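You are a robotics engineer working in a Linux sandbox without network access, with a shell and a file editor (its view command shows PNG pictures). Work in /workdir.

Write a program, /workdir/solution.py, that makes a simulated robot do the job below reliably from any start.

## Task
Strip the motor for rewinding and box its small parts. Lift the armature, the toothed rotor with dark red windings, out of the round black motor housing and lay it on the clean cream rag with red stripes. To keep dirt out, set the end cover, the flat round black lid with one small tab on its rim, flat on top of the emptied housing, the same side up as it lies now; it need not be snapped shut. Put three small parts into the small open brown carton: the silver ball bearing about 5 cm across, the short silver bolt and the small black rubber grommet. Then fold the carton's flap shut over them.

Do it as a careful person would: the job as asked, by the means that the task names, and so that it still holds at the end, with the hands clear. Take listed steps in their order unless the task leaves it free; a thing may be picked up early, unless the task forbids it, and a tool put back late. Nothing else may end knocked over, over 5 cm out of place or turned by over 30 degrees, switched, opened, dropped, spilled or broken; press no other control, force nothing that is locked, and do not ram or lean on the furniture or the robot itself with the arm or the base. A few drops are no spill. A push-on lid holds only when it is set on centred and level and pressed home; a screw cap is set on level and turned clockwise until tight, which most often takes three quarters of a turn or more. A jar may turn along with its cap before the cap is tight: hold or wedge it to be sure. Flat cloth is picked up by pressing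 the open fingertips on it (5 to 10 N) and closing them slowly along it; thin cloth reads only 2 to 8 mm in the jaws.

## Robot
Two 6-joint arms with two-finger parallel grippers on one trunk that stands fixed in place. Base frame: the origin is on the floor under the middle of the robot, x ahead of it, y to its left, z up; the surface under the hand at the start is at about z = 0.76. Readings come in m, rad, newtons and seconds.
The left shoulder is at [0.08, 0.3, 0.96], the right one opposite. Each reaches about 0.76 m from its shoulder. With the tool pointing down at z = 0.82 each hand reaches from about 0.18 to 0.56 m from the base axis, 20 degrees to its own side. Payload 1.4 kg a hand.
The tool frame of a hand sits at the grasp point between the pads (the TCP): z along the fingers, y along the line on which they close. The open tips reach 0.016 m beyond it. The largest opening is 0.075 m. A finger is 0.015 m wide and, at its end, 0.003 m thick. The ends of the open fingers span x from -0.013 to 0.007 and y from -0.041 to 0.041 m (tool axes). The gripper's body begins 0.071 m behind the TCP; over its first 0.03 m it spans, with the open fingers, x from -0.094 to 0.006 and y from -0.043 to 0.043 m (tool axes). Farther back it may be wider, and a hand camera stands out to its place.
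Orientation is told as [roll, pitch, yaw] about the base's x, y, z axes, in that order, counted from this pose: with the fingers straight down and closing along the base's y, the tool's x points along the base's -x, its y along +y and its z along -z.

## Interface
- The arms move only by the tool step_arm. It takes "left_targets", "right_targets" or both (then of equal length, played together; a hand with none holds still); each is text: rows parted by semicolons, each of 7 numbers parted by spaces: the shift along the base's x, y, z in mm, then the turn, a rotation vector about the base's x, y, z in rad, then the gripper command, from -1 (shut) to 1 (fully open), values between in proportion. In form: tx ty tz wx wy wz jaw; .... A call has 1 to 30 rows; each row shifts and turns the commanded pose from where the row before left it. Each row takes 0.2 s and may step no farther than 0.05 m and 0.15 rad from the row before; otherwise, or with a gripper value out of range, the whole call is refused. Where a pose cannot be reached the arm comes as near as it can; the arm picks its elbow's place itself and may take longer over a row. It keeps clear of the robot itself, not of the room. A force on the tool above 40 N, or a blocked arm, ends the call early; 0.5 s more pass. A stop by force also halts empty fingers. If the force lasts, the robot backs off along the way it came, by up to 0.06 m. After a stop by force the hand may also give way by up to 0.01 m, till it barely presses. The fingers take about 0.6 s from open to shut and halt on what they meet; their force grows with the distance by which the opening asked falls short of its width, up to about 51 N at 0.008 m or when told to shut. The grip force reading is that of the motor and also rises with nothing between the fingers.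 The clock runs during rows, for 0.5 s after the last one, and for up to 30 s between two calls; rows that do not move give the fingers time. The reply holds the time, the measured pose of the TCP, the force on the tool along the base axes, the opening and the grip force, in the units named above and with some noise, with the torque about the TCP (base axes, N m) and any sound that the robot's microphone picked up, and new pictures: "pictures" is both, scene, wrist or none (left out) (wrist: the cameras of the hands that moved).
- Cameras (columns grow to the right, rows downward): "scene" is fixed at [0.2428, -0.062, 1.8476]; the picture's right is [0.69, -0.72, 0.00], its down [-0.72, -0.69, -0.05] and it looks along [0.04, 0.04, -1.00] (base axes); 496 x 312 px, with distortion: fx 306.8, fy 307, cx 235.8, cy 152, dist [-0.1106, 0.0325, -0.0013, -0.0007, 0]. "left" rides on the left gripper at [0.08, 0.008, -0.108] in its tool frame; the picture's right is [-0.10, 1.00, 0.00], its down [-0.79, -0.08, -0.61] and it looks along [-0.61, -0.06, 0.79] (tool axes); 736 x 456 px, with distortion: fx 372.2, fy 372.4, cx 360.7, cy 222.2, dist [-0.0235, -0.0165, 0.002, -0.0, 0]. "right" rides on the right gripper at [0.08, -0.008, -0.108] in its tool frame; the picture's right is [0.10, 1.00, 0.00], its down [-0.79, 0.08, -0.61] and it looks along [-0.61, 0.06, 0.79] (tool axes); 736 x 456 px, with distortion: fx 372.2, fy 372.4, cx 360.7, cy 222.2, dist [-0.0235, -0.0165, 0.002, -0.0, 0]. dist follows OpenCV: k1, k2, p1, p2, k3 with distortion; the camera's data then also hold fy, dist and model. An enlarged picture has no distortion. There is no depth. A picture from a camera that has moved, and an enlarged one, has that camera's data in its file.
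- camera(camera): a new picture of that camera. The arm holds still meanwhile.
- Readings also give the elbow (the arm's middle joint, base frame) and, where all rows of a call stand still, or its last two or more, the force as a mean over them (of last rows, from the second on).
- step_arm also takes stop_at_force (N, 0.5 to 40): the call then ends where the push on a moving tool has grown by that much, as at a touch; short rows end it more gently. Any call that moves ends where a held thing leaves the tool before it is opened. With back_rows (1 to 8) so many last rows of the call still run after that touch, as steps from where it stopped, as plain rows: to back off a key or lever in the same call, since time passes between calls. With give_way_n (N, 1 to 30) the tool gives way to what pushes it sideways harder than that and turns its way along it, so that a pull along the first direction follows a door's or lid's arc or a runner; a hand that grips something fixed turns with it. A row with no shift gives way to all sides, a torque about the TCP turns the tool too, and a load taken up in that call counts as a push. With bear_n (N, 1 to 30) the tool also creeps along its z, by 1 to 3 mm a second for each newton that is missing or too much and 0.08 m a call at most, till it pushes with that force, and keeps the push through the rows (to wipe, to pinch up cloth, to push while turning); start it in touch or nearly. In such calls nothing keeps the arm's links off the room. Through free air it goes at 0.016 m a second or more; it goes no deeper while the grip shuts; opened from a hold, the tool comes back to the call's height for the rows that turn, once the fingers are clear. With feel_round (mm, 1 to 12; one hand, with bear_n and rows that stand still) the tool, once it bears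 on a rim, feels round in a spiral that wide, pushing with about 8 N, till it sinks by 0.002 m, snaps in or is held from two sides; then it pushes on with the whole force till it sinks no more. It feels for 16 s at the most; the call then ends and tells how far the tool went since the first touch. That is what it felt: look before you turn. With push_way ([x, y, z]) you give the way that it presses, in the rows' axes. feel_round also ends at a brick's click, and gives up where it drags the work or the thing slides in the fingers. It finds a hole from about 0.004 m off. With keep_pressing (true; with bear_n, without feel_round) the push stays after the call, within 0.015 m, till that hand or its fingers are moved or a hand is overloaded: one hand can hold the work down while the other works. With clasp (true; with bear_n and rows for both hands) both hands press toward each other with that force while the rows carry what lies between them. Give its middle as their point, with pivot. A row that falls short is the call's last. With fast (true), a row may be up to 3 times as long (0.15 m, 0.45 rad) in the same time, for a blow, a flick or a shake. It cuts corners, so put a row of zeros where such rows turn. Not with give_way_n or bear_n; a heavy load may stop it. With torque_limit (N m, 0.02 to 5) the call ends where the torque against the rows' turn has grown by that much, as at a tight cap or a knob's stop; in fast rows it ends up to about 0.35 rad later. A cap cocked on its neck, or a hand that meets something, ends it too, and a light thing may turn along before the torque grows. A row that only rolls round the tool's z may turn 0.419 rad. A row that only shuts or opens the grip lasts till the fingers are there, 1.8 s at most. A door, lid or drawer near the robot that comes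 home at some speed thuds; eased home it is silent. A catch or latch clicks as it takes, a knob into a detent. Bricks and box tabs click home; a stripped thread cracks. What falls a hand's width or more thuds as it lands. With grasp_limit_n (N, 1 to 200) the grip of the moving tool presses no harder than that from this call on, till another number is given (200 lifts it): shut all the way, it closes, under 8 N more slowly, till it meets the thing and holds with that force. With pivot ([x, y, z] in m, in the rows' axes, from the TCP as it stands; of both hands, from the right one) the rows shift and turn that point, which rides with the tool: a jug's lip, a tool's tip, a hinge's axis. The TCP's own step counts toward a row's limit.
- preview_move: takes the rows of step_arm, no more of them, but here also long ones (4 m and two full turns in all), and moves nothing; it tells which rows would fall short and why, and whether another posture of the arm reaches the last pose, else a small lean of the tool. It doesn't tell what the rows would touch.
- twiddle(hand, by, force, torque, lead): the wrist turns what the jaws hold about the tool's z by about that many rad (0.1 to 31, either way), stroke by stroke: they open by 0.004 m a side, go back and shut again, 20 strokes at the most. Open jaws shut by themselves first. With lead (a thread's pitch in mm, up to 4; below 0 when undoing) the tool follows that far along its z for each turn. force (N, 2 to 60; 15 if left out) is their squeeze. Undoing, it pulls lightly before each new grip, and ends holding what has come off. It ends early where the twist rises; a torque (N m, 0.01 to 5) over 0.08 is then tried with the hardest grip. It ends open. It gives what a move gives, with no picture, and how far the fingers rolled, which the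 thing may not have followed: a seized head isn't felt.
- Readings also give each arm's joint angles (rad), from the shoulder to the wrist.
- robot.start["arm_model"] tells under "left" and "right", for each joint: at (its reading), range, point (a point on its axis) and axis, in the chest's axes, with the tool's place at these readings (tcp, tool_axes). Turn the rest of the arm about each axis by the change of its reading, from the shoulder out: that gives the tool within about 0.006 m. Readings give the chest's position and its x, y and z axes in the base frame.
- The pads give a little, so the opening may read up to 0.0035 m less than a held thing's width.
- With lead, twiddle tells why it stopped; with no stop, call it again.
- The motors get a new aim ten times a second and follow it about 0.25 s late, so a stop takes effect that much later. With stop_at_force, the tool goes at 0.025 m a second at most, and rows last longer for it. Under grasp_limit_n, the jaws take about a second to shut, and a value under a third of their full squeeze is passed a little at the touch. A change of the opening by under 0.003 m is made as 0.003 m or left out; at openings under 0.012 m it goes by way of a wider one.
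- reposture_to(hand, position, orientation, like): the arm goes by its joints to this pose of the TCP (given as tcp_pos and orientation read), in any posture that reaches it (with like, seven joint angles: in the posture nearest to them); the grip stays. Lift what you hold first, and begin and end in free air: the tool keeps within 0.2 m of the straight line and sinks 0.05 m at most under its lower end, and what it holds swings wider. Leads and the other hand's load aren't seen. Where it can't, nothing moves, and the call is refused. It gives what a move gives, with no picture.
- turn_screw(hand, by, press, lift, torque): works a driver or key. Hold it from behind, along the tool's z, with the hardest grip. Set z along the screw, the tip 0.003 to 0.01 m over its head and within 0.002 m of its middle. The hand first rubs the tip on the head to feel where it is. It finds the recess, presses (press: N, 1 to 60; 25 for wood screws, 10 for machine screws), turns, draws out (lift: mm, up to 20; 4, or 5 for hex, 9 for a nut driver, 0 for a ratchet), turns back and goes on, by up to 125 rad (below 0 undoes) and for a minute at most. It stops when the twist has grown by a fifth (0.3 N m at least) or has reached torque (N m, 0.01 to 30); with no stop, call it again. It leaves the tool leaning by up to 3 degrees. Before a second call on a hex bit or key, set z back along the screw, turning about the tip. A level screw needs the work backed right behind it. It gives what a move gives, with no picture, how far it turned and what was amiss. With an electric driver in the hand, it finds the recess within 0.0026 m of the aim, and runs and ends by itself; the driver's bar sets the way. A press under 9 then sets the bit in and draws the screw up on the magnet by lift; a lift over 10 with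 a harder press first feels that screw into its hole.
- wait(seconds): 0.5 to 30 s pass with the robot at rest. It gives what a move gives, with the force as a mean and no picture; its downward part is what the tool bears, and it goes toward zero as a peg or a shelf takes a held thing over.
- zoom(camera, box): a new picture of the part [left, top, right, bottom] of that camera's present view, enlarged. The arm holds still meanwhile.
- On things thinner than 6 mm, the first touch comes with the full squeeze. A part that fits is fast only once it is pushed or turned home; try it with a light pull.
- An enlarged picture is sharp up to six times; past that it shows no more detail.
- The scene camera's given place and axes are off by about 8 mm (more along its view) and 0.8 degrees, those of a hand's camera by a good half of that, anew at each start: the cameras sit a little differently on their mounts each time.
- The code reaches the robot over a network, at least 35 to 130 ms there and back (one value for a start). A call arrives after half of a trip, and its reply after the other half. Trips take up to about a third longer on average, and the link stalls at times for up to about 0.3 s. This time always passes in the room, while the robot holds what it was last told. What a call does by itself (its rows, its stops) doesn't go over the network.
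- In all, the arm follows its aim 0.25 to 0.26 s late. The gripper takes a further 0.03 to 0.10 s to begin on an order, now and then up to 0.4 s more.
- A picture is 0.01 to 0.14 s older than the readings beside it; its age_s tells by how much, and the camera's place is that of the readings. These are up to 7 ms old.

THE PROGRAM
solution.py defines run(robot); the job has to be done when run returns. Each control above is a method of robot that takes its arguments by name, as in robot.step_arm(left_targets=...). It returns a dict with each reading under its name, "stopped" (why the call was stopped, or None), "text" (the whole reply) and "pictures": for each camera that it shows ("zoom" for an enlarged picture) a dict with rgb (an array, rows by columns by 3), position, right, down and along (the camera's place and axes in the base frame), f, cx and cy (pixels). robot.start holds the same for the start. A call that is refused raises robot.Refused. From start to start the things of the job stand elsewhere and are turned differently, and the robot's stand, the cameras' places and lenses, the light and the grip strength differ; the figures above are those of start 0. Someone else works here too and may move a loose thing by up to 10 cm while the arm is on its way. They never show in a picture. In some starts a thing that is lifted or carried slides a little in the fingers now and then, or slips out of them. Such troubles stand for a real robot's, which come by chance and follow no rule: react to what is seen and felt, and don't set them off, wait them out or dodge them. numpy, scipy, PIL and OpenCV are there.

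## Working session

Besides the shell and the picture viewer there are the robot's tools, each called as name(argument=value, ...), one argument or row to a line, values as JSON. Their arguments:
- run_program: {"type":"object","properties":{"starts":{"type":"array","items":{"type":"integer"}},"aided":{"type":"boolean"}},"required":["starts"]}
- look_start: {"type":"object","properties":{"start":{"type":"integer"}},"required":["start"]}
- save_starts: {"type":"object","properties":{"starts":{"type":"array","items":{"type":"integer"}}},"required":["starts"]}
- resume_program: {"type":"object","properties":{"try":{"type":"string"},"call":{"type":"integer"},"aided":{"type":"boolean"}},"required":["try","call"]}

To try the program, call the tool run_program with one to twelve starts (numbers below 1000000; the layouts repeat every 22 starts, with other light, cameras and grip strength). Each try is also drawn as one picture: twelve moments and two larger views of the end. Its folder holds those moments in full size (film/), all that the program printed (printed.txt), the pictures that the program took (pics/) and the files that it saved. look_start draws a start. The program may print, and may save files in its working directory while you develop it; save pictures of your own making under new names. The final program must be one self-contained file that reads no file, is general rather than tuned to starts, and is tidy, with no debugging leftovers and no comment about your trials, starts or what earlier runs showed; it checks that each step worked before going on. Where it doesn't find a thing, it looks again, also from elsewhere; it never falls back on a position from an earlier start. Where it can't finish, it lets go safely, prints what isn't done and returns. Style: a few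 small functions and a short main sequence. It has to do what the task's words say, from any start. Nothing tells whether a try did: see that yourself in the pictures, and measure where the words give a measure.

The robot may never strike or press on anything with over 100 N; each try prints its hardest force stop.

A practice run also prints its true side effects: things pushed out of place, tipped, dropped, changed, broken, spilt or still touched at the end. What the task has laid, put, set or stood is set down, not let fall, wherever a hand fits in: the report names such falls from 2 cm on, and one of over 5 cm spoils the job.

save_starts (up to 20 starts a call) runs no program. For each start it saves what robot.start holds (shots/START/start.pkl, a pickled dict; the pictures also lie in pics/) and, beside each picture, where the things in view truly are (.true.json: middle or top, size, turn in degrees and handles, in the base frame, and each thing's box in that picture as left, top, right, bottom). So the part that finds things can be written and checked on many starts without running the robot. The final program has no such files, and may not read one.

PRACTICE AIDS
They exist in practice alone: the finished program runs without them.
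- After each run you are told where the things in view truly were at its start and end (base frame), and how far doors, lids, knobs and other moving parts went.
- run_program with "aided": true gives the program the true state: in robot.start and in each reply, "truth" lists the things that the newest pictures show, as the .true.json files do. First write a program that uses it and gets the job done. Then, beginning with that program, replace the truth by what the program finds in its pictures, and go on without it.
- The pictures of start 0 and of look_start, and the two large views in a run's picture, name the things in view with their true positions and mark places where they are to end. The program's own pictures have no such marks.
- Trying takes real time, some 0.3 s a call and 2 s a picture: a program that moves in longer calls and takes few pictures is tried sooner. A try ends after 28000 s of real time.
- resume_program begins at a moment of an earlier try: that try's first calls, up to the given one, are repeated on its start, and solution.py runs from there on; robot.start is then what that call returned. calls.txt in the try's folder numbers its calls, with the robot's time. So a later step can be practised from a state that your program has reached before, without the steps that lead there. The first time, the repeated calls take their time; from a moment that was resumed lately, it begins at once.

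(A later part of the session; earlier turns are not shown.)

run_program(
  starts=[110,111,112,113,114,115,116,117,118,119,120,121],
)

```text
start 110: the program ran to its end; ended at 461 s after 284 calls; force stops 0; side effects: none; picture: runs/031_start110/film.png
truly, at the start (base frame, m): motor armature middle [0.43, 0.23, 0.797], turned -90.0 degrees; clean cream rag middle [0.373, 0.438, 0.761], its own corners [[0.266, 0.535, 0.761], [0.275, 0.338, 0.761], [0.473, 0.345, 0.762], [0.465, 0.542, 0.761]], 100% lying open; motor end cover middle [0.471, 0.05, 0.774], turned -90.0 degrees; motor housing middle [0.43, 0.224, 0.783], turned -90.0 degrees; old bearing middle [0.323, 0.235, 0.767], turned 167.0 degrees; small open carton middle [0.336, -0.17, 0.817], turned 10.0 degrees; rubber grommet middle [0.238, 0.114, 0.771], turned -132.0 degrees; short bolt middle [0.324, 0.165, 0.764], turned -77.0 degrees; carton flap middle [0.325, -0.104, 0.881], turned to 11.7 degrees (shut 180.0, open 0.0); compressor pulley seat middle [0.604, 0.347, 0.863], turned to 0.0 degrees (shut 0.0, open 360.0); air-con compressor middle [0.622, 0.345, 0.833], turned -90.0 degrees; small pry bar middle [0.675, 0.291, 0.767], turned 4.0 degrees; grey screwdriver middle [0.648, 0.061, 0.776], turned -13.0 degrees; extension bar middle [0.648, 0.101, 0.768], turned -22.0 degrees; small spanner middle [0.71, 0.238, 0.765], turned -30.0 degrees; small hex key middle [0.715, 0.215, 0.766], turned -92.0 degrees
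truly, at the end (base frame, m): motor armature middle [0.373, 0.436, 0.794], turned -90.0 degrees; clean cream rag middle [0.373, 0.438, 0.761], its own corners [[0.266, 0.535, 0.761], [0.275, 0.338, 0.761], [0.473, 0.345, 0.762], [0.465, 0.542, 0.761]], 100% lying open; motor end cover middle [0.44, 0.23, 0.82], turned -91.0 degrees; motor housing middle [0.429, 0.225, 0.783], turned -90.0 degrees; small open carton middle [0.336, -0.17, 0.817], turned 10.0 degrees; carton flap middle [0.333, -0.153, 0.876], turned to 180.0 degrees (shut 180.0, open 0.0); vice jaw middle [0.38, -0.718, 0.83], slid to -0.0 (shut 0.0, open 0.08); vice screw bar middle [0.38, -0.793, 0.806], turned to -0.0 degrees (shut 0.0, open 200.0)
truly, parts that move: carton flap turns from 180 (shut) to 0 (open) degrees: 11.7 at the start, 11.7 to 180 on the way, 180 at the end; compressor pulley seat turns from 0 (shut) to 360 (open) degrees: 0 at the start, 0 to 0 on the way, 0 at the end; vice jaw slides from 0 (shut) to 80 (open) mm: -0 at the start, -0 to -0 on the way, -0 at the end; compressor shaft turns from 0 (shut) to 360 (open) degrees: -0 at the start, -0 to -0 on the way, -0 at the end; vice screw bar turns from 0 (shut) to 200 (open) degrees: -0 at the start, -0 to -0 on the way, -0 at the end
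The job is done.
cpu 119

start 111: the program ran to its end; ended at 472 s after 294 calls; force stops 0; side effects: none; picture: runs/031_start111/film.png
truly, at the start (base frame, m): motor armature middle [0.48, 0.18, 0.797], turned -90.0 degrees; clean cream rag middle [0.423, 0.388, 0.761], its own corners [[0.316, 0.485, 0.761], [0.325, 0.288, 0.761], [0.523, 0.295, 0.762], [0.515, 0.492, 0.761]], 100% lying open; motor end cover middle [0.521, 0.0, 0.774], turned -90.0 degrees; motor housing middle [0.48, 0.174, 0.783], turned -90.0 degrees; old bearing middle [0.321, 0.185, 0.767], turned -121.0 degrees; small open carton middle [0.324, -0.103, 0.817], turned 101.0 degrees; rubber grommet middle [0.395, 0.009, 0.771], turned -77.0 degrees; short bolt middle [0.394, 0.071, 0.764], turned 155.0 degrees; carton flap middle [0.258, -0.116, 0.881], turned to 11.7 degrees (shut 180.0, open 0.0); compressor pulley seat middle [0.654, 0.297, 0.863], turned to 0.0 degrees (shut 0.0, open 360.0); air-con compressor middle [0.672, 0.295, 0.833], turned -90.0 degrees; small pry bar middle [0.725, 0.241, 0.767], turned 4.0 degrees; small spanner middle [0.76, 0.188, 0.765], turned -30.0 degrees; grey screwdriver middle [0.698, 0.011, 0.776], turned -13.0 degrees; small hex key middle [0.765, 0.165, 0.766], turned -92.0 degrees; ball-pein hammer middle [0.702, -0.11, 0.777], turned -25.0 degrees
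truly, at the end (base frame, m): motor armature middle [0.416, 0.383, 0.793], turned -87.0 degrees; clean cream rag middle [0.423, 0.388, 0.761], its own corners [[0.316, 0.485, 0.761], [0.325, 0.288, 0.761], [0.523, 0.295, 0.762], [0.515, 0.492, 0.761]], 100% lying open; motor end cover middle [0.488, 0.181, 0.82], turned -89.0 degrees; motor housing middle [0.476, 0.176, 0.783], turned -90.0 degrees; old bearing middle [0.322, -0.121, 0.771], turned -105.0 degrees; small open carton middle [0.322, -0.104, 0.817], turned 103.0 degrees; rubber grommet middle [0.327, -0.079, 0.776], turned -13.0 degrees; carton flap middle [0.305, -0.108, 0.876], turned to 180.0 degrees (shut 180.0, open 0.0); vice jaw middle [0.43, -0.768, 0.83], slid to -0.0 (shut 0.0, open 0.08); vice screw bar middle [0.43, -0.843, 0.806], turned to -0.0 degrees (shut 0.0, open 200.0)
truly, parts that move: carton flap turns from 180 (shut) to 0 (open) degrees: 11.7 at the start, 11.7 to 180 on the way, 180 at the end; compressor pulley seat turns from 0 (shut) to 360 (open) degrees: 0 at the start, 0 to 0 on the way, 0 at the end; compressor shaft turns from 0 (shut) to 360 (open) degrees: -0 at the start, -0 to -0 on the way, -0 at the end; vice jaw slides from 0 (shut) to 80 (open) mm: -0 at the start, -0 to -0 on the way, -0 at the end; vice screw bar turns from 0 (shut) to 200 (open) degrees: -0 at the start, -0 to -0 on the way, -0 at the end
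The job is done.
cpu 121

start 112: the program ran to its end; ended at 694 s after 497 calls; force stops 0; side effects: motor armature was let fall 4 cm into its place; picture: runs/031_start112/film.png
truly, at the start (base frame, m): motor armature middle [0.48, 0.23, 0.797], turned -90.0 degrees; clean cream rag middle [0.423, 0.438, 0.761], its own corners [[0.316, 0.535, 0.761], [0.325, 0.338, 0.761], [0.523, 0.345, 0.762], [0.515, 0.542, 0.761]], 100% lying open; motor end cover middle [0.461, 0.004, 0.774], turned 180.0 degrees; motor housing middle [0.48, 0.224, 0.783], turned -90.0 degrees; old bearing middle [0.333, 0.287, 0.767], turned 124.0 degrees; small open carton middle [0.402, -0.218, 0.817], turned 5.0 degrees; rubber grommet middle [0.38, 0.01, 0.771], turned -144.0 degrees; carton flap middle [0.396, -0.151, 0.881], turned to 11.7 degrees (shut 180.0, open 0.0); compressor shaft middle [0.654, 0.347, 0.904], turned to -0.0 degrees (shut 0.0, open 360.0); compressor pulley seat middle [0.654, 0.347, 0.863], turned to 0.0 degrees (shut 0.0, open 360.0); air-con compressor middle [0.672, 0.345, 0.833], turned -90.0 degrees; small pry bar middle [0.725, 0.291, 0.767], turned 4.0 degrees; grey screwdriver middle [0.698, 0.061, 0.776], turned -13.0 degrees; extension bar middle [0.698, 0.101, 0.768], turned -22.0 degrees; small spanner middle [0.76, 0.238, 0.765], turned -30.0 degrees; small hex key middle [0.765, 0.215, 0.766], turned -92.0 degrees
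truly, at the end (base frame, m): motor armature middle [0.42, 0.429, 0.793], turned -116.0 degrees; clean cream rag middle [0.422, 0.436, 0.761], its own corners [[0.318, 0.535, 0.761], [0.322, 0.338, 0.761], [0.519, 0.341, 0.763], [0.516, 0.538, 0.761]], 100% lying open; motor end cover middle [0.474, 0.216, 0.82], turned 179.0 degrees; motor housing middle [0.479, 0.225, 0.783], turned -90.0 degrees; old bearing middle [0.392, -0.219, 0.771], turned 66.0 degrees; small open carton middle [0.402, -0.218, 0.817], turned 5.0 degrees; carton flap middle [0.401, -0.2, 0.876], turned to 180.0 degrees (shut 180.0, open 0.0); vice jaw middle [0.43, -0.718, 0.83], slid to -0.0 (shut 0.0, open 0.08); vice screw bar middle [0.43, -0.793, 0.806], turned to -0.0 degrees (shut 0.0, open 200.0)
truly, parts that move: carton flap turns from 180 (shut) to 0 (open) degrees: 11.7 at the start, 11.7 to 180 on the way, 180 at the end; compressor shaft turns from 0 (shut) to 360 (open) degrees: -0 at the start, -0 to -0 on the way, -0 at the end; compressor pulley seat turns from 0 (shut) to 360 (open) degrees: 0 at the start, 0 to 0 on the way, 0 at the end; vice jaw slides from 0 (shut) to 80 (open) mm: -0 at the start, -0 to -0 on the way, -0 at the end; vice screw bar turns from 0 (shut) to 200 (open) degrees: -0 at the start, -0 to -0 on the way, -0 at the end
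Setback: the left arm stopped: stopped in row 9 (left hand): the held thing left the tool; the commanded pose is now the measured one.
Setback: the fingers missed the armature.
Setback: the fingers missed the armature.
Setback: the armature has slipped out.
Setback: the fingers missed the bearing.
The job is done.
cpu 166

start 113: the program ran to its end; ended at 500 s after 329 calls; force stops 0; side effects: none; picture: runs/031_start113/film.png
truly, at the start (base frame, m): motor armature middle [0.43, 0.18, 0.797], turned -90.0 degrees; clean cream rag middle [0.373, 0.388, 0.761], its own corners [[0.266, 0.485, 0.761], [0.275, 0.288, 0.761], [0.473, 0.295, 0.762], [0.465, 0.492, 0.761]], 100% lying open; motor end cover middle [0.471, 0.0, 0.774], turned -90.0 degrees; motor housing middle [0.43, 0.174, 0.783], turned -90.0 degrees; old bearing middle [0.286, 0.226, 0.767], turned 50.0 degrees; small open carton middle [0.368, -0.24, 0.817], turned -134.0 degrees; rubber grommet middle [0.279, -0.074, 0.771], turned 39.0 degrees; carton flap middle [0.416, -0.287, 0.881], turned to 11.7 degrees (shut 180.0, open 0.0); compressor shaft middle [0.604, 0.297, 0.904], turned to -0.0 degrees (shut 0.0, open 360.0); compressor pulley seat middle [0.604, 0.297, 0.863], turned to 0.0 degrees (shut 0.0, open 360.0); air-con compressor middle [0.622, 0.295, 0.833], turned -90.0 degrees; ball-pein hammer middle [0.652, -0.11, 0.777], turned -25.0 degrees; small pry bar middle [0.675, 0.241, 0.767], turned 4.0 degrees; blue screwdriver middle [0.67, -0.083, 0.774], turned 157.0 degrees; large hex key middle [0.744, -0.14, 0.767], turned -134.0 degrees; black impact wrench socket middle [0.757, -0.135, 0.782], turned -90.0 degrees
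truly, at the end (base frame, m): motor armature middle [0.369, 0.387, 0.793], turned -90.0 degrees; clean cream rag middle [0.373, 0.388, 0.761], its own corners [[0.266, 0.485, 0.761], [0.275, 0.288, 0.761], [0.473, 0.295, 0.762], [0.465, 0.492, 0.761]], 100% lying open; motor end cover middle [0.44, 0.178, 0.82], turned -89.0 degrees; motor housing middle [0.428, 0.172, 0.783], turned -90.0 degrees; old bearing middle [0.358, -0.248, 0.771], turned 132.0 degrees; small open carton middle [0.369, -0.24, 0.817], turned -133.0 degrees; carton flap middle [0.382, -0.252, 0.876], turned to 180.0 degrees (shut 180.0, open 0.0); vice jaw middle [0.38, -0.768, 0.83], slid to -0.0 (shut 0.0, open 0.08); vice screw bar middle [0.38, -0.843, 0.806], turned to -0.0 degrees (shut 0.0, open 200.0)
truly, parts that move: carton flap turns from 180 (shut) to 0 (open) degrees: 11.7 at the start, 11.7 to 180 on the way, 180 at the end; compressor shaft turns from 0 (shut) to 360 (open) degrees: -0 at the start, -0 to -0 on the way, -0 at the end; compressor pulley seat turns from 0 (shut) to 360 (open) degrees: 0 at the start, 0 to 0 on the way, 0 at the end; vice jaw slides from 0 (shut) to 80 (open) mm: -0 at the start, -0 to -0 on the way, -0 at the end; vice screw bar turns from 0 (shut) to 200 (open) degrees: -0 at the start, -0 to -0 on the way, -0 at the end
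Setback: the bearing is not where it was.
The job is done.
cpu 127

start 114: the program ran to its end; ended at 637 s after 420 calls; force stops 0; side effects: none; picture: runs/031_start114/film.png
truly, at the start (base frame, m): motor armature middle [0.53, 0.23, 0.797], turned -90.0 degrees; clean cream rag middle [0.473, 0.438, 0.761], its own corners [[0.366, 0.535, 0.761], [0.375, 0.338, 0.761], [0.573, 0.345, 0.762], [0.565, 0.542, 0.761]], 100% lying open; motor end cover middle [0.571, 0.05, 0.774], turned -90.0 degrees; motor housing middle [0.53, 0.224, 0.783], turned -90.0 degrees; old bearing middle [0.397, 0.284, 0.767], turned -44.0 degrees; small open carton middle [0.38, -0.122, 0.817], turned 124.0 degrees; rubber grommet middle [0.521, 0.133, 0.771], turned -173.0 degrees; short bolt middle [0.381, 0.197, 0.764], turned -26.0 degrees; carton flap middle [0.325, -0.16, 0.881], turned to 11.7 degrees (shut 180.0, open 0.0); compressor shaft middle [0.704, 0.347, 0.904], turned to -0.0 degrees (shut 0.0, open 360.0); compressor pulley seat middle [0.704, 0.347, 0.863], turned to 0.0 degrees (shut 0.0, open 360.0); air-con compressor middle [0.722, 0.345, 0.833], turned -90.0 degrees; small pry bar middle [0.775, 0.291, 0.767], turned 4.0 degrees; grey screwdriver middle [0.748, 0.061, 0.776], turned -13.0 degrees; extension bar middle [0.748, 0.101, 0.768], turned -22.0 degrees; vice jaw middle [0.48, -0.718, 0.83], slid to -0.0 (shut 0.0, open 0.08)
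truly, at the end (base frame, m): motor armature middle [0.47, 0.439, 0.793], turned -90.0 degrees; clean cream rag middle [0.473, 0.438, 0.761], its own corners [[0.366, 0.535, 0.761], [0.375, 0.338, 0.761], [0.573, 0.345, 0.762], [0.565, 0.542, 0.761]], 100% lying open; motor end cover middle [0.53, 0.233, 0.82], turned -90.0 degrees; motor housing middle [0.519, 0.227, 0.783], turned -90.0 degrees; old bearing middle [0.382, -0.138, 0.771], turned 116.0 degrees; small open carton middle [0.377, -0.123, 0.817], turned 122.0 degrees; rubber grommet middle [0.384, -0.144, 0.79], turned -11.0 degrees; carton flap middle [0.362, -0.132, 0.876], turned to 180.0 degrees (shut 180.0, open 0.0); vice jaw middle [0.48, -0.718, 0.83], slid to -0.0 (shut 0.0, open 0.08); vice screw bar middle [0.48, -0.793, 0.806], turned to -0.0 degrees (shut 0.0, open 200.0)
truly, parts that move: carton flap turns from 180 (shut) to 0 (open) degrees: 11.7 at the start, 11.7 to 180 on the way, 180 at the end; compressor shaft turns from 0 (shut) to 360 (open) degrees: -0 at the start, -0 to -0 on the way, -0 at the end; compressor pulley seat turns from 0 (shut) to 360 (open) degrees: 0 at the start, 0 to 0 on the way, 0 at the end; vice jaw slides from 0 (shut) to 80 (open) mm: -0 at the start, -0 to -0 on the way, -0 at the end; vice screw bar turns from 0 (shut) to 200 (open) degrees: -0 at the start, -0 to -0 on the way, -0 at the end
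The job is done.
cpu 140

start 115: the program ran to its end; ended at 496 s after 403 calls; force stops 0; side effects: none; picture: runs/031_start115/film.png
truly, at the start (base frame, m): motor armature middle [0.48, 0.23, 0.797], turned -90.0 degrees; clean cream rag middle [0.423, 0.438, 0.761], its own corners [[0.316, 0.535, 0.761], [0.325, 0.338, 0.761], [0.523, 0.345, 0.762], [0.515, 0.542, 0.761]], 100% lying open; motor end cover middle [0.455, 0.065, 0.774], turned -10.0 degrees; motor housing middle [0.48, 0.224, 0.783], turned -90.0 degrees; old bearing middle [0.308, 0.238, 0.767], turned 107.0 degrees; small open carton middle [0.339, -0.125, 0.817], turned -134.0 degrees; rubber grommet middle [0.284, 0.044, 0.771], turned -20.0 degrees; short bolt middle [0.386, 0.262, 0.764], turned 59.0 degrees; carton flap middle [0.387, -0.172, 0.881], turned to 11.7 degrees (shut 180.0, open 0.0); compressor shaft middle [0.654, 0.347, 0.904], turned to -0.0 degrees (shut 0.0, open 360.0); air-con compressor middle [0.672, 0.345, 0.833], turned -90.0 degrees; small pry bar middle [0.725, 0.291, 0.767], turned 4.0 degrees; grey screwdriver middle [0.698, 0.061, 0.776], turned -13.0 degrees; extension bar middle [0.698, 0.101, 0.768], turned -22.0 degrees; small spanner middle [0.76, 0.238, 0.765], turned -30.0 degrees; small hex key middle [0.765, 0.215, 0.766], turned -92.0 degrees
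truly, at the end (base frame, m): motor armature middle [0.417, 0.433, 0.793], turned -89.0 degrees; clean cream rag middle [0.423, 0.438, 0.761], its own corners [[0.316, 0.535, 0.761], [0.325, 0.338, 0.761], [0.523, 0.345, 0.762], [0.515, 0.542, 0.761]], 100% lying open; motor end cover middle [0.475, 0.241, 0.82], turned 20.0 degrees; motor housing middle [0.479, 0.225, 0.783], turned -90.0 degrees; old bearing middle [0.321, -0.139, 0.771], turned 84.0 degrees; small open carton middle [0.339, -0.125, 0.817], turned -135.0 degrees; rubber grommet middle [0.363, -0.105, 0.776], turned -50.0 degrees; short bolt middle [0.32, -0.136, 0.768], turned 58.0 degrees; carton flap middle [0.351, -0.137, 0.876], turned to 180.0 degrees (shut 180.0, open 0.0); vice jaw middle [0.43, -0.718, 0.83], slid to -0.0 (shut 0.0, open 0.08); vice screw bar middle [0.43, -0.793, 0.806], turned to -0.0 degrees (shut 0.0, open 200.0); six-hundred-millimetre wiper pack middle [0.181, 1.006, 1.07], turned 0.0 degrees; six-hundred-millimetre wiper pack middle [0.017, 1.006, 1.07], turned 0.0 degrees
truly, parts that move: carton flap turns from 180 (shut) to 0 (open) degrees: 11.7 at the start, 11.7 to 180 on the way, 180 at the end; compressor shaft turns from 0 (shut) to 360 (open) degrees: -0 at the start, -0 to -0 on the way, -0 at the end; vice jaw slides from 0 (shut) to 80 (open) mm: -0 at the start, -0 to -0 on the way, -0 at the end; vice screw bar turns from 0 (shut) to 200 (open) degrees: -0 at the start, -0 to -0 on the way, -0 at the end; compressor pulley seat turns from 0 (shut) to 360 (open) degrees: 0 at the start, 0 to 0 on the way, 0 at the end
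The job is done.
cpu 134

start 116: the program ran to its end; ended at 671 s after 436 calls; force stops 0; side effects: none; picture: runs/031_start116/film.png
truly, at the start (base frame, m): motor armature middle [0.48, 0.23, 0.797], turned -90.0 degrees; clean cream rag middle [0.423, 0.438, 0.761], its own corners [[0.316, 0.535, 0.761], [0.325, 0.338, 0.761], [0.523, 0.345, 0.762], [0.515, 0.542, 0.761]], 100% lying open; motor end cover middle [0.438, 0.054, 0.774], turned -171.0 degrees; motor housing middle [0.48, 0.224, 0.783], turned -90.0 degrees; old bearing middle [0.371, 0.208, 0.767], turned -2.0 degrees; small open carton middle [0.42, -0.124, 0.817], turned -94.0 degrees; rubber grommet middle [0.314, 0.087, 0.771], turned -163.0 degrees; short bolt middle [0.447, 0.14, 0.764], turned -1.0 degrees; carton flap middle [0.487, -0.128, 0.881], turned to 11.7 degrees (shut 180.0, open 0.0); compressor pulley seat middle [0.654, 0.347, 0.863], turned to 0.0 degrees (shut 0.0, open 360.0); air-con compressor middle [0.672, 0.345, 0.833], turned -90.0 degrees; small pry bar middle [0.725, 0.291, 0.767], turned 4.0 degrees; grey screwdriver middle [0.698, 0.061, 0.776], turned -13.0 degrees; extension bar middle [0.698, 0.101, 0.768], turned -22.0 degrees; small spanner middle [0.76, 0.238, 0.765], turned -30.0 degrees; small hex key middle [0.765, 0.215, 0.766], turned -92.0 degrees
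truly, at the end (base frame, m): motor armature middle [0.42, 0.436, 0.793], turned -89.0 degrees; clean cream rag middle [0.423, 0.438, 0.761], its own corners [[0.316, 0.535, 0.761], [0.325, 0.338, 0.761], [0.523, 0.345, 0.762], [0.515, 0.542, 0.761]], 100% lying open; motor end cover middle [0.479, 0.22, 0.82], turned -170.0 degrees; motor housing middle [0.477, 0.225, 0.783], turned -89.0 degrees; old bearing middle [0.409, -0.113, 0.771], turned 154.0 degrees; small open carton middle [0.421, -0.123, 0.817], turned -92.0 degrees; short bolt middle [0.44, -0.165, 0.768], turned 107.0 degrees; carton flap middle [0.439, -0.124, 0.876], turned to 180.0 degrees (shut 180.0, open 0.0); vice jaw middle [0.43, -0.718, 0.83], slid to -0.0 (shut 0.0, open 0.08); vice screw bar middle [0.43, -0.793, 0.806], turned to -0.0 degrees (shut 0.0, open 200.0)
truly, parts that move: carton flap turns from 180 (shut) to 0 (open) degrees: 11.7 at the start, 11.7 to 180 on the way, 180 at the end; compressor pulley seat turns from 0 (shut) to 360 (open) degrees: 0 at the start, 0 to 0 on the way, 0 at the end; vice jaw slides from 0 (shut) to 80 (open) mm: -0 at the start, -0 to -0 on the way, -0 at the end; vice screw bar turns from 0 (shut) to 200 (open) degrees: -0 at the start, -0 to -0 on the way, -0 at the end; compressor shaft turns from 0 (shut) to 360 (open) degrees: -0 at the start, -0 to -0 on the way, -0 at the end
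Setback: the bearing is not where it was.
Setback: the fingers missed the bolt.
The job is done.
cpu 160

start 117: the program ran to its end; ended at 1588 s after 950 calls; force stops 0; side effects: none; picture: runs/031_start117/film.png
truly, at the start (base frame, m): motor armature middle [0.43, 0.23, 0.797], turned -90.0 degrees; clean cream rag middle [0.373, 0.438, 0.761], its own corners [[0.266, 0.535, 0.761], [0.275, 0.338, 0.761], [0.473, 0.345, 0.762], [0.465, 0.542, 0.761]], 100% lying open; motor end cover middle [0.471, 0.05, 0.774], turned -90.0 degrees; motor housing middle [0.43, 0.224, 0.783], turned -90.0 degrees; old bearing middle [0.257, 0.299, 0.767], turned 37.0 degrees; small open carton middle [0.388, -0.13, 0.817], turned 155.0 degrees; rubber grommet middle [0.287, 0.112, 0.771], turned -16.0 degrees; carton flap middle [0.36, -0.191, 0.881], turned to 11.7 degrees (shut 180.0, open 0.0); compressor shaft middle [0.604, 0.347, 0.904], turned to -0.0 degrees (shut 0.0, open 360.0); compressor pulley seat middle [0.604, 0.347, 0.863], turned to 0.0 degrees (shut 0.0, open 360.0); air-con compressor middle [0.622, 0.345, 0.833], turned -90.0 degrees; small pry bar middle [0.675, 0.291, 0.767], turned 4.0 degrees; grey screwdriver middle [0.648, 0.061, 0.776], turned -13.0 degrees; extension bar middle [0.648, 0.101, 0.768], turned -22.0 degrees; small spanner middle [0.71, 0.238, 0.765], turned -30.0 degrees; small hex key middle [0.715, 0.215, 0.766], turned -92.0 degrees
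truly, at the end (base frame, m): motor armature middle [0.373, 0.439, 0.794], turned -90.0 degrees; clean cream rag middle [0.373, 0.438, 0.761], its own corners [[0.266, 0.535, 0.761], [0.275, 0.338, 0.761], [0.473, 0.345, 0.762], [0.465, 0.542, 0.761]], 100% lying open; motor end cover middle [0.443, 0.233, 0.82], turned -90.0 degrees; motor housing middle [0.428, 0.226, 0.783], turned -90.0 degrees; old bearing middle [0.375, -0.126, 0.771], turned 42.0 degrees; small open carton middle [0.387, -0.13, 0.817], turned 155.0 degrees; rubber grommet middle [0.287, 0.112, 0.771], turned -16.0 degrees; carton flap middle [0.36, -0.191, 0.881], turned to 11.7 degrees (shut 180.0, open 0.0); vice jaw middle [0.38, -0.718, 0.83], slid to -0.0 (shut 0.0, open 0.08); vice screw bar middle [0.38, -0.793, 0.806], turned to -0.0 degrees (shut 0.0, open 200.0)
truly, parts that move: carton flap turns from 180 (shut) to 0 (open) degrees: 11.7 at the start, 11.7 to 11.7 on the way, 11.7 at the end; compressor shaft turns from 0 (shut) to 360 (open) degrees: -0 at the start, -0 to -0 on the way, -0 at the end; compressor pulley seat turns from 0 (shut) to 360 (open) degrees: 0 at the start, 0 to 0 on the way, 0 at the end; vice jaw slides from 0 (shut) to 80 (open) mm: -0 at the start, -0 to -0 on the way, -0 at the end; vice screw bar turns from 0 (shut) to 200 (open) degrees: -0 at the start, -0 to -0 on the way, -0 at the end; tester needle turns from 0 (shut) to 90 (open) degrees: -0 at the start, -0 to -0 on the way, -0 at the end
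Setback: the bolt is not where it was.
Setback: the bolt is not where it was.
Setback: the bolt is not where it was.
Setback: the bolt is not where it was.
Setback: the bolt is not where it was.
Setback: the bolt is not where it was.
Setback: the bolt is not where it was.
Setback: the bolt is not in sight.
Setback: the bolt is not in sight.
Setback: the bolt is not where it was.
Setback: the bolt is not in sight.
Setback: the bolt is not in sight.
Setback: the bolt is not in sight.
Not done: put the bearing, the bolt and the grommet into the carton; fold the flap shut.
cpu 846

start 118: the program ran to its end; ended at 573 s after 397 calls; force stops 0; side effects: none; picture: runs/031_start118/film.png
truly, at the start (base frame, m): motor armature middle [0.43, 0.23, 0.797], turned -90.0 degrees; clean cream rag middle [0.373, 0.438, 0.761], its own corners [[0.266, 0.535, 0.761], [0.275, 0.338, 0.761], [0.473, 0.345, 0.762], [0.465, 0.542, 0.761]], 100% lying open; motor end cover middle [0.471, 0.05, 0.774], turned -90.0 degrees; motor housing middle [0.43, 0.224, 0.783], turned -90.0 degrees; old bearing middle [0.263, 0.215, 0.767], turned 178.0 degrees; small open carton middle [0.319, -0.186, 0.817], turned 66.0 degrees; rubber grommet middle [0.369, 0.103, 0.771], turned -171.0 degrees; carton flap middle [0.258, -0.159, 0.881], turned to 11.7 degrees (shut 180.0, open 0.0); air-con compressor middle [0.622, 0.345, 0.833], turned -90.0 degrees; small pry bar middle [0.675, 0.291, 0.767], turned 4.0 degrees; grey screwdriver middle [0.648, 0.061, 0.776], turned -13.0 degrees; extension bar middle [0.648, 0.101, 0.768], turned -22.0 degrees; small spanner middle [0.71, 0.238, 0.765], turned -30.0 degrees; small hex key middle [0.715, 0.215, 0.766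], turned -92.0 degrees; medium hex key middle [0.679, 0.151, 0.766], turned -160.0 degrees; chrome wrench socket middle [0.763, 0.281, 0.772], turned -5.0 degrees
truly, at the end (base frame, m): motor armature middle [0.37, 0.439, 0.794], turned -90.0 degrees; clean cream rag middle [0.373, 0.438, 0.761], its own corners [[0.266, 0.535, 0.761], [0.275, 0.338, 0.761], [0.473, 0.345, 0.762], [0.465, 0.542, 0.761]], 100% lying open; motor end cover middle [0.438, 0.229, 0.82], turned -91.0 degrees; motor housing middle [0.429, 0.223, 0.783], turned -90.0 degrees; old bearing middle [0.314, -0.199, 0.771], turned -117.0 degrees; small open carton middle [0.319, -0.186, 0.817], turned 66.0 degrees; carton flap middle [0.303, -0.179, 0.876], turned to 180.0 degrees (shut 180.0, open 0.0); vice jaw middle [0.38, -0.718, 0.83], slid to -0.0 (shut 0.0, open 0.08); vice screw bar middle [0.38, -0.793, 0.806], turned to -0.0 degrees (shut 0.0, open 200.0)
truly, parts that move: carton flap turns from 180 (shut) to 0 (open) degrees: 11.7 at the start, 11.7 to 180 on the way, 180 at the end; vice jaw slides from 0 (shut) to 80 (open) mm: -0 at the start, -0 to -0 on the way, -0 at the end; compressor shaft turns from 0 (shut) to 360 (open) degrees: -0 at the start, -0 to -0 on the way, -0 at the end; compressor pulley seat turns from 0 (shut) to 360 (open) degrees: 0 at the start, 0 to 0 on the way, 0 at the end; vice screw bar turns from 0 (shut) to 200 (open) degrees: -0 at the start, -0 to -0 on the way, -0 at the end
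Setback: the left arm stopped: stopped in row 6 (left hand): the held thing left the tool; the commanded pose is now the measured one.
Setback: the right arm stopped: stopped in row 6 (right hand): the held thing left the tool; the commanded pose is now the measured one.
Setback: the bearing is not where it was.
The job is done.
cpu 142

start 119: the program ran to its end; ended at 487 s after 300 calls; force stops 0; side effects: none; picture: runs/031_start119/film.png
truly, at the start (base frame, m): motor armature middle [0.48, 0.23, 0.797], turned -90.0 degrees; clean cream rag middle [0.423, 0.438, 0.761], its own corners [[0.316, 0.535, 0.761], [0.325, 0.338, 0.761], [0.523, 0.345, 0.762], [0.515, 0.542, 0.761]], 100% lying open; motor end cover middle [0.521, 0.05, 0.774], turned -90.0 degrees; motor housing middle [0.48, 0.224, 0.783], turned -90.0 degrees; old bearing middle [0.298, 0.201, 0.767], turned 126.0 degrees; small open carton middle [0.411, -0.139, 0.817], turned -85.0 degrees; rubber grommet middle [0.306, 0.014, 0.771], turned -110.0 degrees; short bolt middle [0.369, 0.175, 0.764], turned -111.0 degrees; carton flap middle [0.478, -0.133, 0.881], turned to 11.7 degrees (shut 180.0, open 0.0); compressor pulley seat middle [0.654, 0.347, 0.863], turned to 0.0 degrees (shut 0.0, open 360.0); air-con compressor middle [0.672, 0.345, 0.833], turned -90.0 degrees; small pry bar middle [0.725, 0.291, 0.767], turned 4.0 degrees; grey screwdriver middle [0.698, 0.061, 0.776], turned -13.0 degrees; extension bar middle [0.698, 0.101, 0.768], turned -22.0 degrees; small spanner middle [0.76, 0.238, 0.765], turned -30.0 degrees; small hex key middle [0.765, 0.215, 0.766], turned -92.0 degrees
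truly, at the end (base frame, m): motor armature middle [0.418, 0.438, 0.793], turned -90.0 degrees; clean cream rag middle [0.423, 0.438, 0.761], its own corners [[0.316, 0.535, 0.761], [0.325, 0.338, 0.761], [0.523, 0.345, 0.762], [0.515, 0.542, 0.761]], 100% lying open; motor end cover middle [0.492, 0.232, 0.82], turned -89.0 degrees; motor housing middle [0.48, 0.226, 0.783], turned -90.0 degrees; old bearing middle [0.41, -0.157, 0.771], turned 135.0 degrees; small open carton middle [0.411, -0.14, 0.817], turned -87.0 degrees; carton flap middle [0.428, -0.139, 0.876], turned to 180.0 degrees (shut 180.0, open 0.0); vice jaw middle [0.43, -0.718, 0.83], slid to -0.0 (shut 0.0, open 0.08); vice screw bar middle [0.43, -0.793, 0.806], turned to -0.0 degrees (shut 0.0, open 200.0)
truly, parts that move: carton flap turns from 180 (shut) to 0 (open) degrees: 11.7 at the start, 11.3 to 180 on the way, 180 at the end; compressor pulley seat turns from 0 (shut) to 360 (open) degrees: 0 at the start, 0 to 0 on the way, 0 at the end; compressor shaft turns from 0 (shut) to 360 (open) degrees: -0 at the start, -0 to -0 on the way, -0 at the end; vice screw bar turns from 0 (shut) to 200 (open) degrees: -0 at the start, -0 to -0 on the way, -0 at the end; vice jaw slides from 0 (shut) to 80 (open) mm: -0 at the start, -0 to -0 on the way, -0 at the end
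The job is done.
cpu 122

start 120: the program ran to its end; ended at 602 s after 464 calls; force stops 0; side effects: none; picture: runs/031_start120/film.png
truly, at the start (base frame, m): motor armature middle [0.48, 0.23, 0.797], turned -90.0 degrees; clean cream rag middle [0.423, 0.438, 0.761], its own corners [[0.316, 0.535, 0.761], [0.325, 0.338, 0.761], [0.523, 0.345, 0.762], [0.515, 0.542, 0.761]], 100% lying open; motor end cover middle [0.521, 0.05, 0.774], turned -90.0 degrees; motor housing middle [0.48, 0.224, 0.783], turned -90.0 degrees; old bearing middle [0.311, 0.164, 0.767], turned -11.0 degrees; small open carton middle [0.356, -0.098, 0.817], turned 122.0 degrees; rubber grommet middle [0.372, 0.131, 0.771], turned 168.0 degrees; carton flap middle [0.299, -0.133, 0.881], turned to 11.7 degrees (shut 180.0, open 0.0); compressor shaft middle [0.654, 0.347, 0.904], turned to -0.0 degrees (shut 0.0, open 360.0); air-con compressor middle [0.672, 0.345, 0.833], turned -90.0 degrees; small pry bar middle [0.725, 0.291, 0.767], turned 4.0 degrees; grey screwdriver middle [0.698, 0.061, 0.776], turned -13.0 degrees; extension bar middle [0.698, 0.101, 0.768], turned -22.0 degrees; small spanner middle [0.76, 0.238, 0.765], turned -30.0 degrees; small hex key middle [0.765, 0.215, 0.766], turned -92.0 degrees; medium hex key middle [0.729, 0.151, 0.766], turned -160.0 degrees
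truly, at the end (base frame, m): motor armature middle [0.42, 0.437, 0.793], turned -86.0 degrees; clean cream rag middle [0.423, 0.438, 0.761], its own corners [[0.316, 0.535, 0.761], [0.325, 0.338, 0.761], [0.523, 0.345, 0.762], [0.515, 0.542, 0.761]], 100% lying open; motor end cover middle [0.49, 0.232, 0.82], turned -90.0 degrees; motor housing middle [0.478, 0.226, 0.783], turned -90.0 degrees; small open carton middle [0.353, -0.098, 0.817], turned 120.0 degrees; rubber grommet middle [0.337, -0.061, 0.79], turned 96.0 degrees; short bolt middle [0.364, -0.117, 0.768], turned 130.0 degrees; carton flap middle [0.338, -0.106, 0.876], turned to 180.0 degrees (shut 180.0, open 0.0); vice jaw middle [0.43, -0.718, 0.83], slid to -0.0 (shut 0.0, open 0.08); vice screw bar middle [0.43, -0.793, 0.806], turned to -0.0 degrees (shut 0.0, open 200.0)
truly, parts that move: carton flap turns from 180 (shut) to 0 (open) degrees: 11.7 at the start, 11.7 to 180 on the way, 180 at the end; compressor shaft turns from 0 (shut) to 360 (open) degrees: -0 at the start, -0 to -0 on the way, -0 at the end; compressor pulley seat turns from 0 (shut) to 360 (open) degrees: 0 at the start, 0 to 0 on the way, 0 at the end; vice jaw slides from 0 (shut) to 80 (open) mm: -0 at the start, -0 to -0 on the way, -0 at the end; vice screw bar turns from 0 (shut) to 200 (open) degrees: -0 at the start, -0 to -0 on the way, -0 at the end
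Setback: the bearing is not where it was.
Setback: the right arm stopped: stopped in row 5 (right hand): the held thing left the tool; the commanded pose is now the measured one.
The job is done.
cpu 154

start 121: the program ran to its end; ended at 693 s after 498 calls; force stops 0; side effects: none; picture: runs/031_start121/film.png
truly, at the start (base frame, m): motor armature middle [0.43, 0.23, 0.797], turned -90.0 degrees; clean cream rag middle [0.373, 0.438, 0.761], its own corners [[0.266, 0.535, 0.761], [0.275, 0.338, 0.761], [0.473, 0.345, 0.762], [0.465, 0.542, 0.761]], 100% lying open; motor end cover middle [0.396, 0.051, 0.774], turned -3.0 degrees; motor housing middle [0.43, 0.224, 0.783], turned -90.0 degrees; old bearing middle [0.321, 0.297, 0.767], turned -116.0 degrees; small open carton middle [0.381, -0.108, 0.817], turned 122.0 degrees; rubber grommet middle [0.299, 0.113, 0.771], turned 80.0 degrees; carton flap middle [0.324, -0.144, 0.881], turned to 11.7 degrees (shut 180.0, open 0.0); air-con compressor middle [0.622, 0.345, 0.833], turned -90.0 degrees; small pry bar middle [0.675, 0.291, 0.767], turned 4.0 degrees; grey screwdriver middle [0.648, 0.061, 0.776], turned -13.0 degrees; extension bar middle [0.648, 0.101, 0.768], turned -22.0 degrees; small spanner middle [0.71, 0.238, 0.765], turned -30.0 degrees; small hex key middle [0.715, 0.215, 0.766], turned -92.0 degrees; medium hex key middle [0.679, 0.151, 0.766], turned -160.0 degrees; chrome wrench socket middle [0.763, 0.281, 0.772], turned -5.0 degrees
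truly, at the end (base frame, m): motor armature middle [0.37, 0.439, 0.793], turned -90.0 degrees; clean cream rag middle [0.373, 0.438, 0.761], its own corners [[0.266, 0.535, 0.761], [0.275, 0.338, 0.761], [0.473, 0.345, 0.762], [0.465, 0.542, 0.761]], 100% lying open; motor end cover middle [0.429, 0.239, 0.82], turned -2.0 degrees; motor housing middle [0.428, 0.226, 0.783], turned -90.0 degrees; old bearing middle [0.372, -0.098, 0.771], turned -175.0 degrees; small open carton middle [0.378, -0.107, 0.817], turned 120.0 degrees; rubber grommet middle [0.393, -0.133, 0.775], turned -122.0 degrees; short bolt middle [0.373, -0.099, 0.768], turned 40.0 degrees; carton flap middle [0.363, -0.116, 0.876], turned to 180.0 degrees (shut 180.0, open 0.0); vice jaw middle [0.38, -0.718, 0.83], slid to -0.0 (shut 0.0, open 0.08); vice screw bar middle [0.38, -0.793, 0.806], turned to -0.0 degrees (shut 0.0, open 200.0)
truly, parts that move: carton flap turns from 180 (shut) to 0 (open) degrees: 11.7 at the start, 11.7 to 180 on the way, 180 at the end; vice jaw slides from 0 (shut) to 80 (open) mm: -0 at the start, -0 to -0 on the way, -0 at the end; compressor shaft turns from 0 (shut) to 360 (open) degrees: -0 at the start, -0 to -0 on the way, -0 at the end; compressor pulley seat turns from 0 (shut) to 360 (open) degrees: 0 at the start, 0 to 0 on the way, 0 at the end; vice screw bar turns from 0 (shut) to 200 (open) degrees: -0 at the start, -0 to -0 on the way, -0 at the end
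Setback: the fingers missed the bolt.
Setback: the left arm stopped: out of reach.
Setback: the bolt is not where it was.
The job is done.
cpu 170
```

```bash
cd /workdir && sed -n '/STEP 3/,$p' runs/031_start117/log.txt | cut -c1-190 | head -110; head -12 runs/031_start117/log.txt | cut -c1-190
```

```text
[175  217] == STEP 3 put the bearing, the bolt and the grommet into the carton
[175  217] way NONE
[176  217] way left cost 0.00 slope 0.00 detail 0.0 joints [-0.02  0.25  2.45  0.44  0.    0.33]
[176  217] PICK bearing
[179  232]    left bearing 0.89 [ 0 -1] 0
[182  236]    left bearing 0.76 [1 0] 0
[185  240] jaws 0 -> 0.0173 52.6 miss [-2.6 -0.2  4.8] [-0.2  0.6 -0.2]
[193  253] touch miss [0.5 0.4 4.5] [0.1 0.2 0.1] steps 1 [-0.5 -0.3  4.6] [-0.1, 0.0, 3.8] [-0.4, 1.3, 5.3]
[194  254] jaws 0.03 -> 0.0299 0.0 miss [-0.4  0.4 -0. ] [0.1 0.1 0.1]
[216  263] way right cost 0.00 slope 0.00 detail None joints [0.83 0.76 1.6  0.78 0.   1.18]
[216  263] PICK bearing
[219  278]    right bearing 0.91 [0 1] 0
[222  282]    right bearing 0.73 [1 0] 0
[225  286] jaws 0 -> 0.0158 51.9 miss [-0.9 -0.5  5.5] [0.1 0.6 0.2]
[228  290] way right cost 0.80 slope 0.28 detail None joints [ 0.43  0.22  1.78  0.86 -0.02  0.86]
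[230  293]    right carton 0.49 [-3 -7] 0
[230  293]    right carton 0.49 [-3 -7] 0
[239  307] jaws 0.0211 -> 0.0209 0.0 miss [-0.1 -0.5 -0.8] [ 0.2  0.  -0.1]
[265  319]    boxed? bearing Found(score=0.8754383331379253, place=array([ 0.36, -0.13,  0.76]), yaw=0.0)
[266  319] way right cost 0.41 slope 0.20 detail None joints [ 1.19  0.9   1.32  0.73  0.07 -0.37]
[266  319] PICK bolt
[270  338]    right bolt 0.72 [-1  4] 0
[273  342]    right bolt 0.70 [-1  1] 0
[277  347] jaws 0 -> 0.0094 52.2 miss [-0.3 -1.3  2. ] [-0.2  0.2  0.1]
[280  351] way right cost 0.80 slope 0.20 detail None joints [ 0.46  0.32  1.68  1.02 -0.16  0.89]
[282  357]    right carton 0.65 [ 2 -1] 0
[282  357]    right carton 0.65 [ 2 -1] 0
[291  371] jaws 0.0154 -> 0.0151 0.1 miss [-2.5 -0.3 -3.4] [-0.2  0.6 -0.2]
[317  384]    boxed? bearing Found(score=0.8619582754375822, place=array([ 0.36, -0.13,  0.76]), yaw=0.0)
[317  384]    boxed? bolt Found(score=0.6101867386767342, place=array([ 0.52, -0.28,  0.76]), yaw=np.float64(0.1308996938995747))
[318  384] way right cost 0.04 slope 0.20 detail None joints [ 0.05  0.89  1.34  0.71  0.02 -0.08]
[318  384] PICK bolt
[321  403]    right bolt 0.26 [ 1 -2] 0
[321  403] >> Setback: the bolt is not where it was.
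[342  411]    boxed? bearing Found(score=0.8619555201094685, place=array([ 0.36, -0.13,  0.76]), yaw=0.0)
[343  411] way right cost 0.25 slope 0.50 detail None joints [ 0.02  0.67  1.8   0.18  0.12 -0.21]
[343  411] PICK bolt
[346  426]    right bolt 0.59 [-4 -5] -14
[349  430]    right bolt 0.00 [-521  284] 0
[349  430] >> Setback: the bolt is not where it was.
[370  438]    boxed? bearing Found(score=0.8620866108440076, place=array([ 0.36, -0.13,  0.76]), yaw=0.0)
[371  438] way right cost 0.34 slope 0.20 detail None joints [ 0.05  0.9   1.33  0.71  0.02 -0.08]
[371  438] PICK bolt
[374  453]    right bolt 0.31 [ 6 -1] 0
[374  453] >> Setback: the bolt is not where it was.
[395  460]    boxed? bearing Found(score=0.8615794751858258, place=array([ 0.36, -0.13,  0.76]), yaw=0.0)
[395  460]    scene bolt all ['0.47 (639,113) -157', '0.40 (600,-105) -165']
[395  460]    locate bolt 1 False
[414  511]    locate bolt 9 Found(score=np.float32(0.5388284), place=array([0.21, 0.12, 0.76]), yaw=np.float64(-1.5707963267948966))
[415  511] way right cost 0.52 slope 0.35 detail None joints [ 1.21  0.73  1.64  0.43  0.12 -0.34]
[415  511] PICK bolt
[419  551]    right bolt 0.26 [-16  -7] 119
[419  551] >> Setback: the bolt is not where it was.
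[441  562]    boxed? bearing Found(score=0.8623974119659078, place=array([ 0.36, -0.13,  0.76]), yaw=0.0)
[441  562]    scene bolt near []
[441  562]    scene bolt all ['0.61 (524,-279) 14', '0.47 (639,113) -157']
[441  562]    locate bolt 1 False
[460  612]    locate bolt 9 Found(score=0.6786322222627711, place=array([0.21, 0.12, 0.76]), yaw=np.float64(-1.3089969389957472))
[461  612] way right cost 0.48 slope 0.50 detail None joints [ 1.16  0.67  1.8   0.27  0.3  -0.61]
[461  612] PICK bolt
[465  627]    right bolt 0.36 [-10  -4] 165
[465  627] >> Setback: the bolt is not where it was.
[487  638]    boxed? bearing Found(score=0.8620155056437929, place=array([ 0.36, -0.13,  0.76]), yaw=0.0)
[487  638]    scene bolt near []
[487  638]    scene bolt all ['0.47 (639,113) -157', '0.41 (600,-105) -165']
[487  638]    locate bolt 1 False
[506  688]    locate bolt 9 Found(score=0.6892227770934631, place=array([0.21, 0.12, 0.76]), yaw=np.float64(-1.3089969389957472))
[507  688]    ! right hand would fall short: row 7 (row 7: the arm would meet the robot's body; short by 0.014 m and 0.0 rad; no clear posture reaches the last pose f
[508  688] way right cost 0.69 slope 0.40 detail None joints [ 1.14  0.86  1.39  0.74  0.38 -0.7 ]
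[508  688] PICK bolt
[512  702]    right bolt 0.26 [-16 -14] 52
[512  702] >> Setback: the bolt is not where it was.
[534  714]    boxed? bearing Found(score=0.8613750770453514, place=array([ 0.36, -0.13,  0.76]), yaw=0.0)
[534  714]    scene bolt near []
[534  714]    scene bolt all ['0.47 (639,113) -157', '0.40 (600,-105) -165']
[534  714]    locate bolt 1 False
[553  764]    locate bolt 9 Found(score=0.691806557829798, place=array([0.21, 0.12, 0.76]), yaw=np.float64(-1.5707963267948966))
[554  764] way right cost 0.62 slope 0.00 detail None joints [ 1.26  1.07  1.02  1.05  0.   -0.31]
[554  764] PICK bolt
[558  778]    right bolt 0.00 [-213 -124] 90
[558  778] >> Setback: the bolt is not where it was.
[580  788]    boxed? bearing Found(score=0.8616466128647419, place=array([ 0.36, -0.13,  0.76]), yaw=0.0)
[580  788]    scene bolt near []
[580  788]    scene bolt all ['0.46 (639,113) -157', '0.40 (600,-105) -165']
[580  788]    locate bolt 1 False
[599  838]    locate bolt 9 False
[618  905]    locate bolt 18 False
[618  905] >> Setback: the bolt is not in sight.
[636  905]    boxed? bearing Found(score=0.8625801726424974, place=array([ 0.36, -0.13,  0.76]), yaw=0.0)
[636  905]    scene bolt near []
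[636  905]    scene bolt all ['0.46 (639,113) -157', '0.40 (600,-105) -165']
[636  905]    locate bolt 1 False
[655  985]    locate bolt 9 False
[674 1052]    locate bolt 18 False
[674 1052] >> Setback: the bolt is not in sight.
[692 1052]    boxed? bearing Found(score=0.8623022227217484, place=array([ 0.36, -0.13,  0.76]), yaw=0.0)
[692 1052]    scene bolt near []
[692 1052]    scene bolt all ['0.61 (525,-279) 7', '0.46 (639,113) -157']
[692 1052]    locate bolt 1 False
[711 1130]    locate bolt 9 Found(score=0.6886379390083849, place=array([0.21, 0.12, 0.76]), yaw=np.float64(-1.3089969389957472))
[712 1130]    ! right hand would fall short: row 7 (row 7: the arm would meet the robot's body; short by 0.059 m and 0.0 rad; no clear posture reaches the last pose f
[713 1130]    ! right hand would fall short: row 6, 7 (row 6: the arm would meet the robot's body; short by 0.006 m and 0.017 rad; no clear posture reaches the last p
[714 1130]    ! right hand would fall short: row 7 (row 7: the arm would meet the robot's body; short by 0.041 m and 0.0 rad; no clear posture reaches the last pose f
[714 1130] way NONE
[715 1130]    ! left hand would fall short: row 7, 8 (row 7: the arm would meet the robot's body; short by 0.04 m and 0.0 rad; another posture of the arm reaches the 
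[716 1130]    ! left hand would fall short: row 7, 8 (row 7: the arm would meet the robot's body; short by 0.055 m and 0.0 rad; another posture of the arm reaches the
[717 1130]    ! left hand would fall short: row 7, 8 (row 7: the arm would meet the robot's body; short by 0.04 m and 0.0 rad; another posture of the arm reaches the 
[718 1130]    ! left hand would fall short: row 7, 8 (row 7: the arm would meet the robot's body; short by 0.055 m and 0.0 rad; another posture of the arm reaches the
[719 1130]    ! left hand would fall short: row 7, 8, 9 (row 7: the arm would meet the robot's body; short by 0.055 m and 0.0 rad; another posture of the arm reaches 
[720 1130]    ! left hand would fall short: row 7, 8 (row 7: the arm would meet the robot's body; short by 0.04 m and 0.0 rad; another posture of the arm reaches the 
[  0    0] == STEP 0 find the things on the table
[ 66   88]    scene carton all ['0.76 (376,-137) 154', '0.50 (193,500) -180']
[ 66   88]    scene rag all ['0.63 (372,424) 0']
[ 66   88]    scene armature all ['0.71 (426,219) 0', '0.34 (354,-107) 0']
[ 66   88]    scene cover all ['0.79 (451,39) -1', '0.34 (190,568) -147']
[ 66   88]    scene housing all ['0.73 (426,218) 0', '0.62 (449,33) 0']
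[ 66   88]    scene bearing all ['0.87 (256,291) 0', '0.48 (451,41) 0']
[ 66   88]    scene grommet all ['0.81 (281,104) 0', '0.51 (560,65) 0']
[ 66   88]    scene bolt all ['0.71 (235,128) -90', '0.65 (527,-279) 14']
[ 86  120] == STEP 1 lay the armature on the rag
[ 87  120] way left cost 0.16 slope 0.00 detail 0.0 joints [-0.1   0.54  1.78  0.82  0.   -1.5 ]
[ 87  120] PICK armature
```

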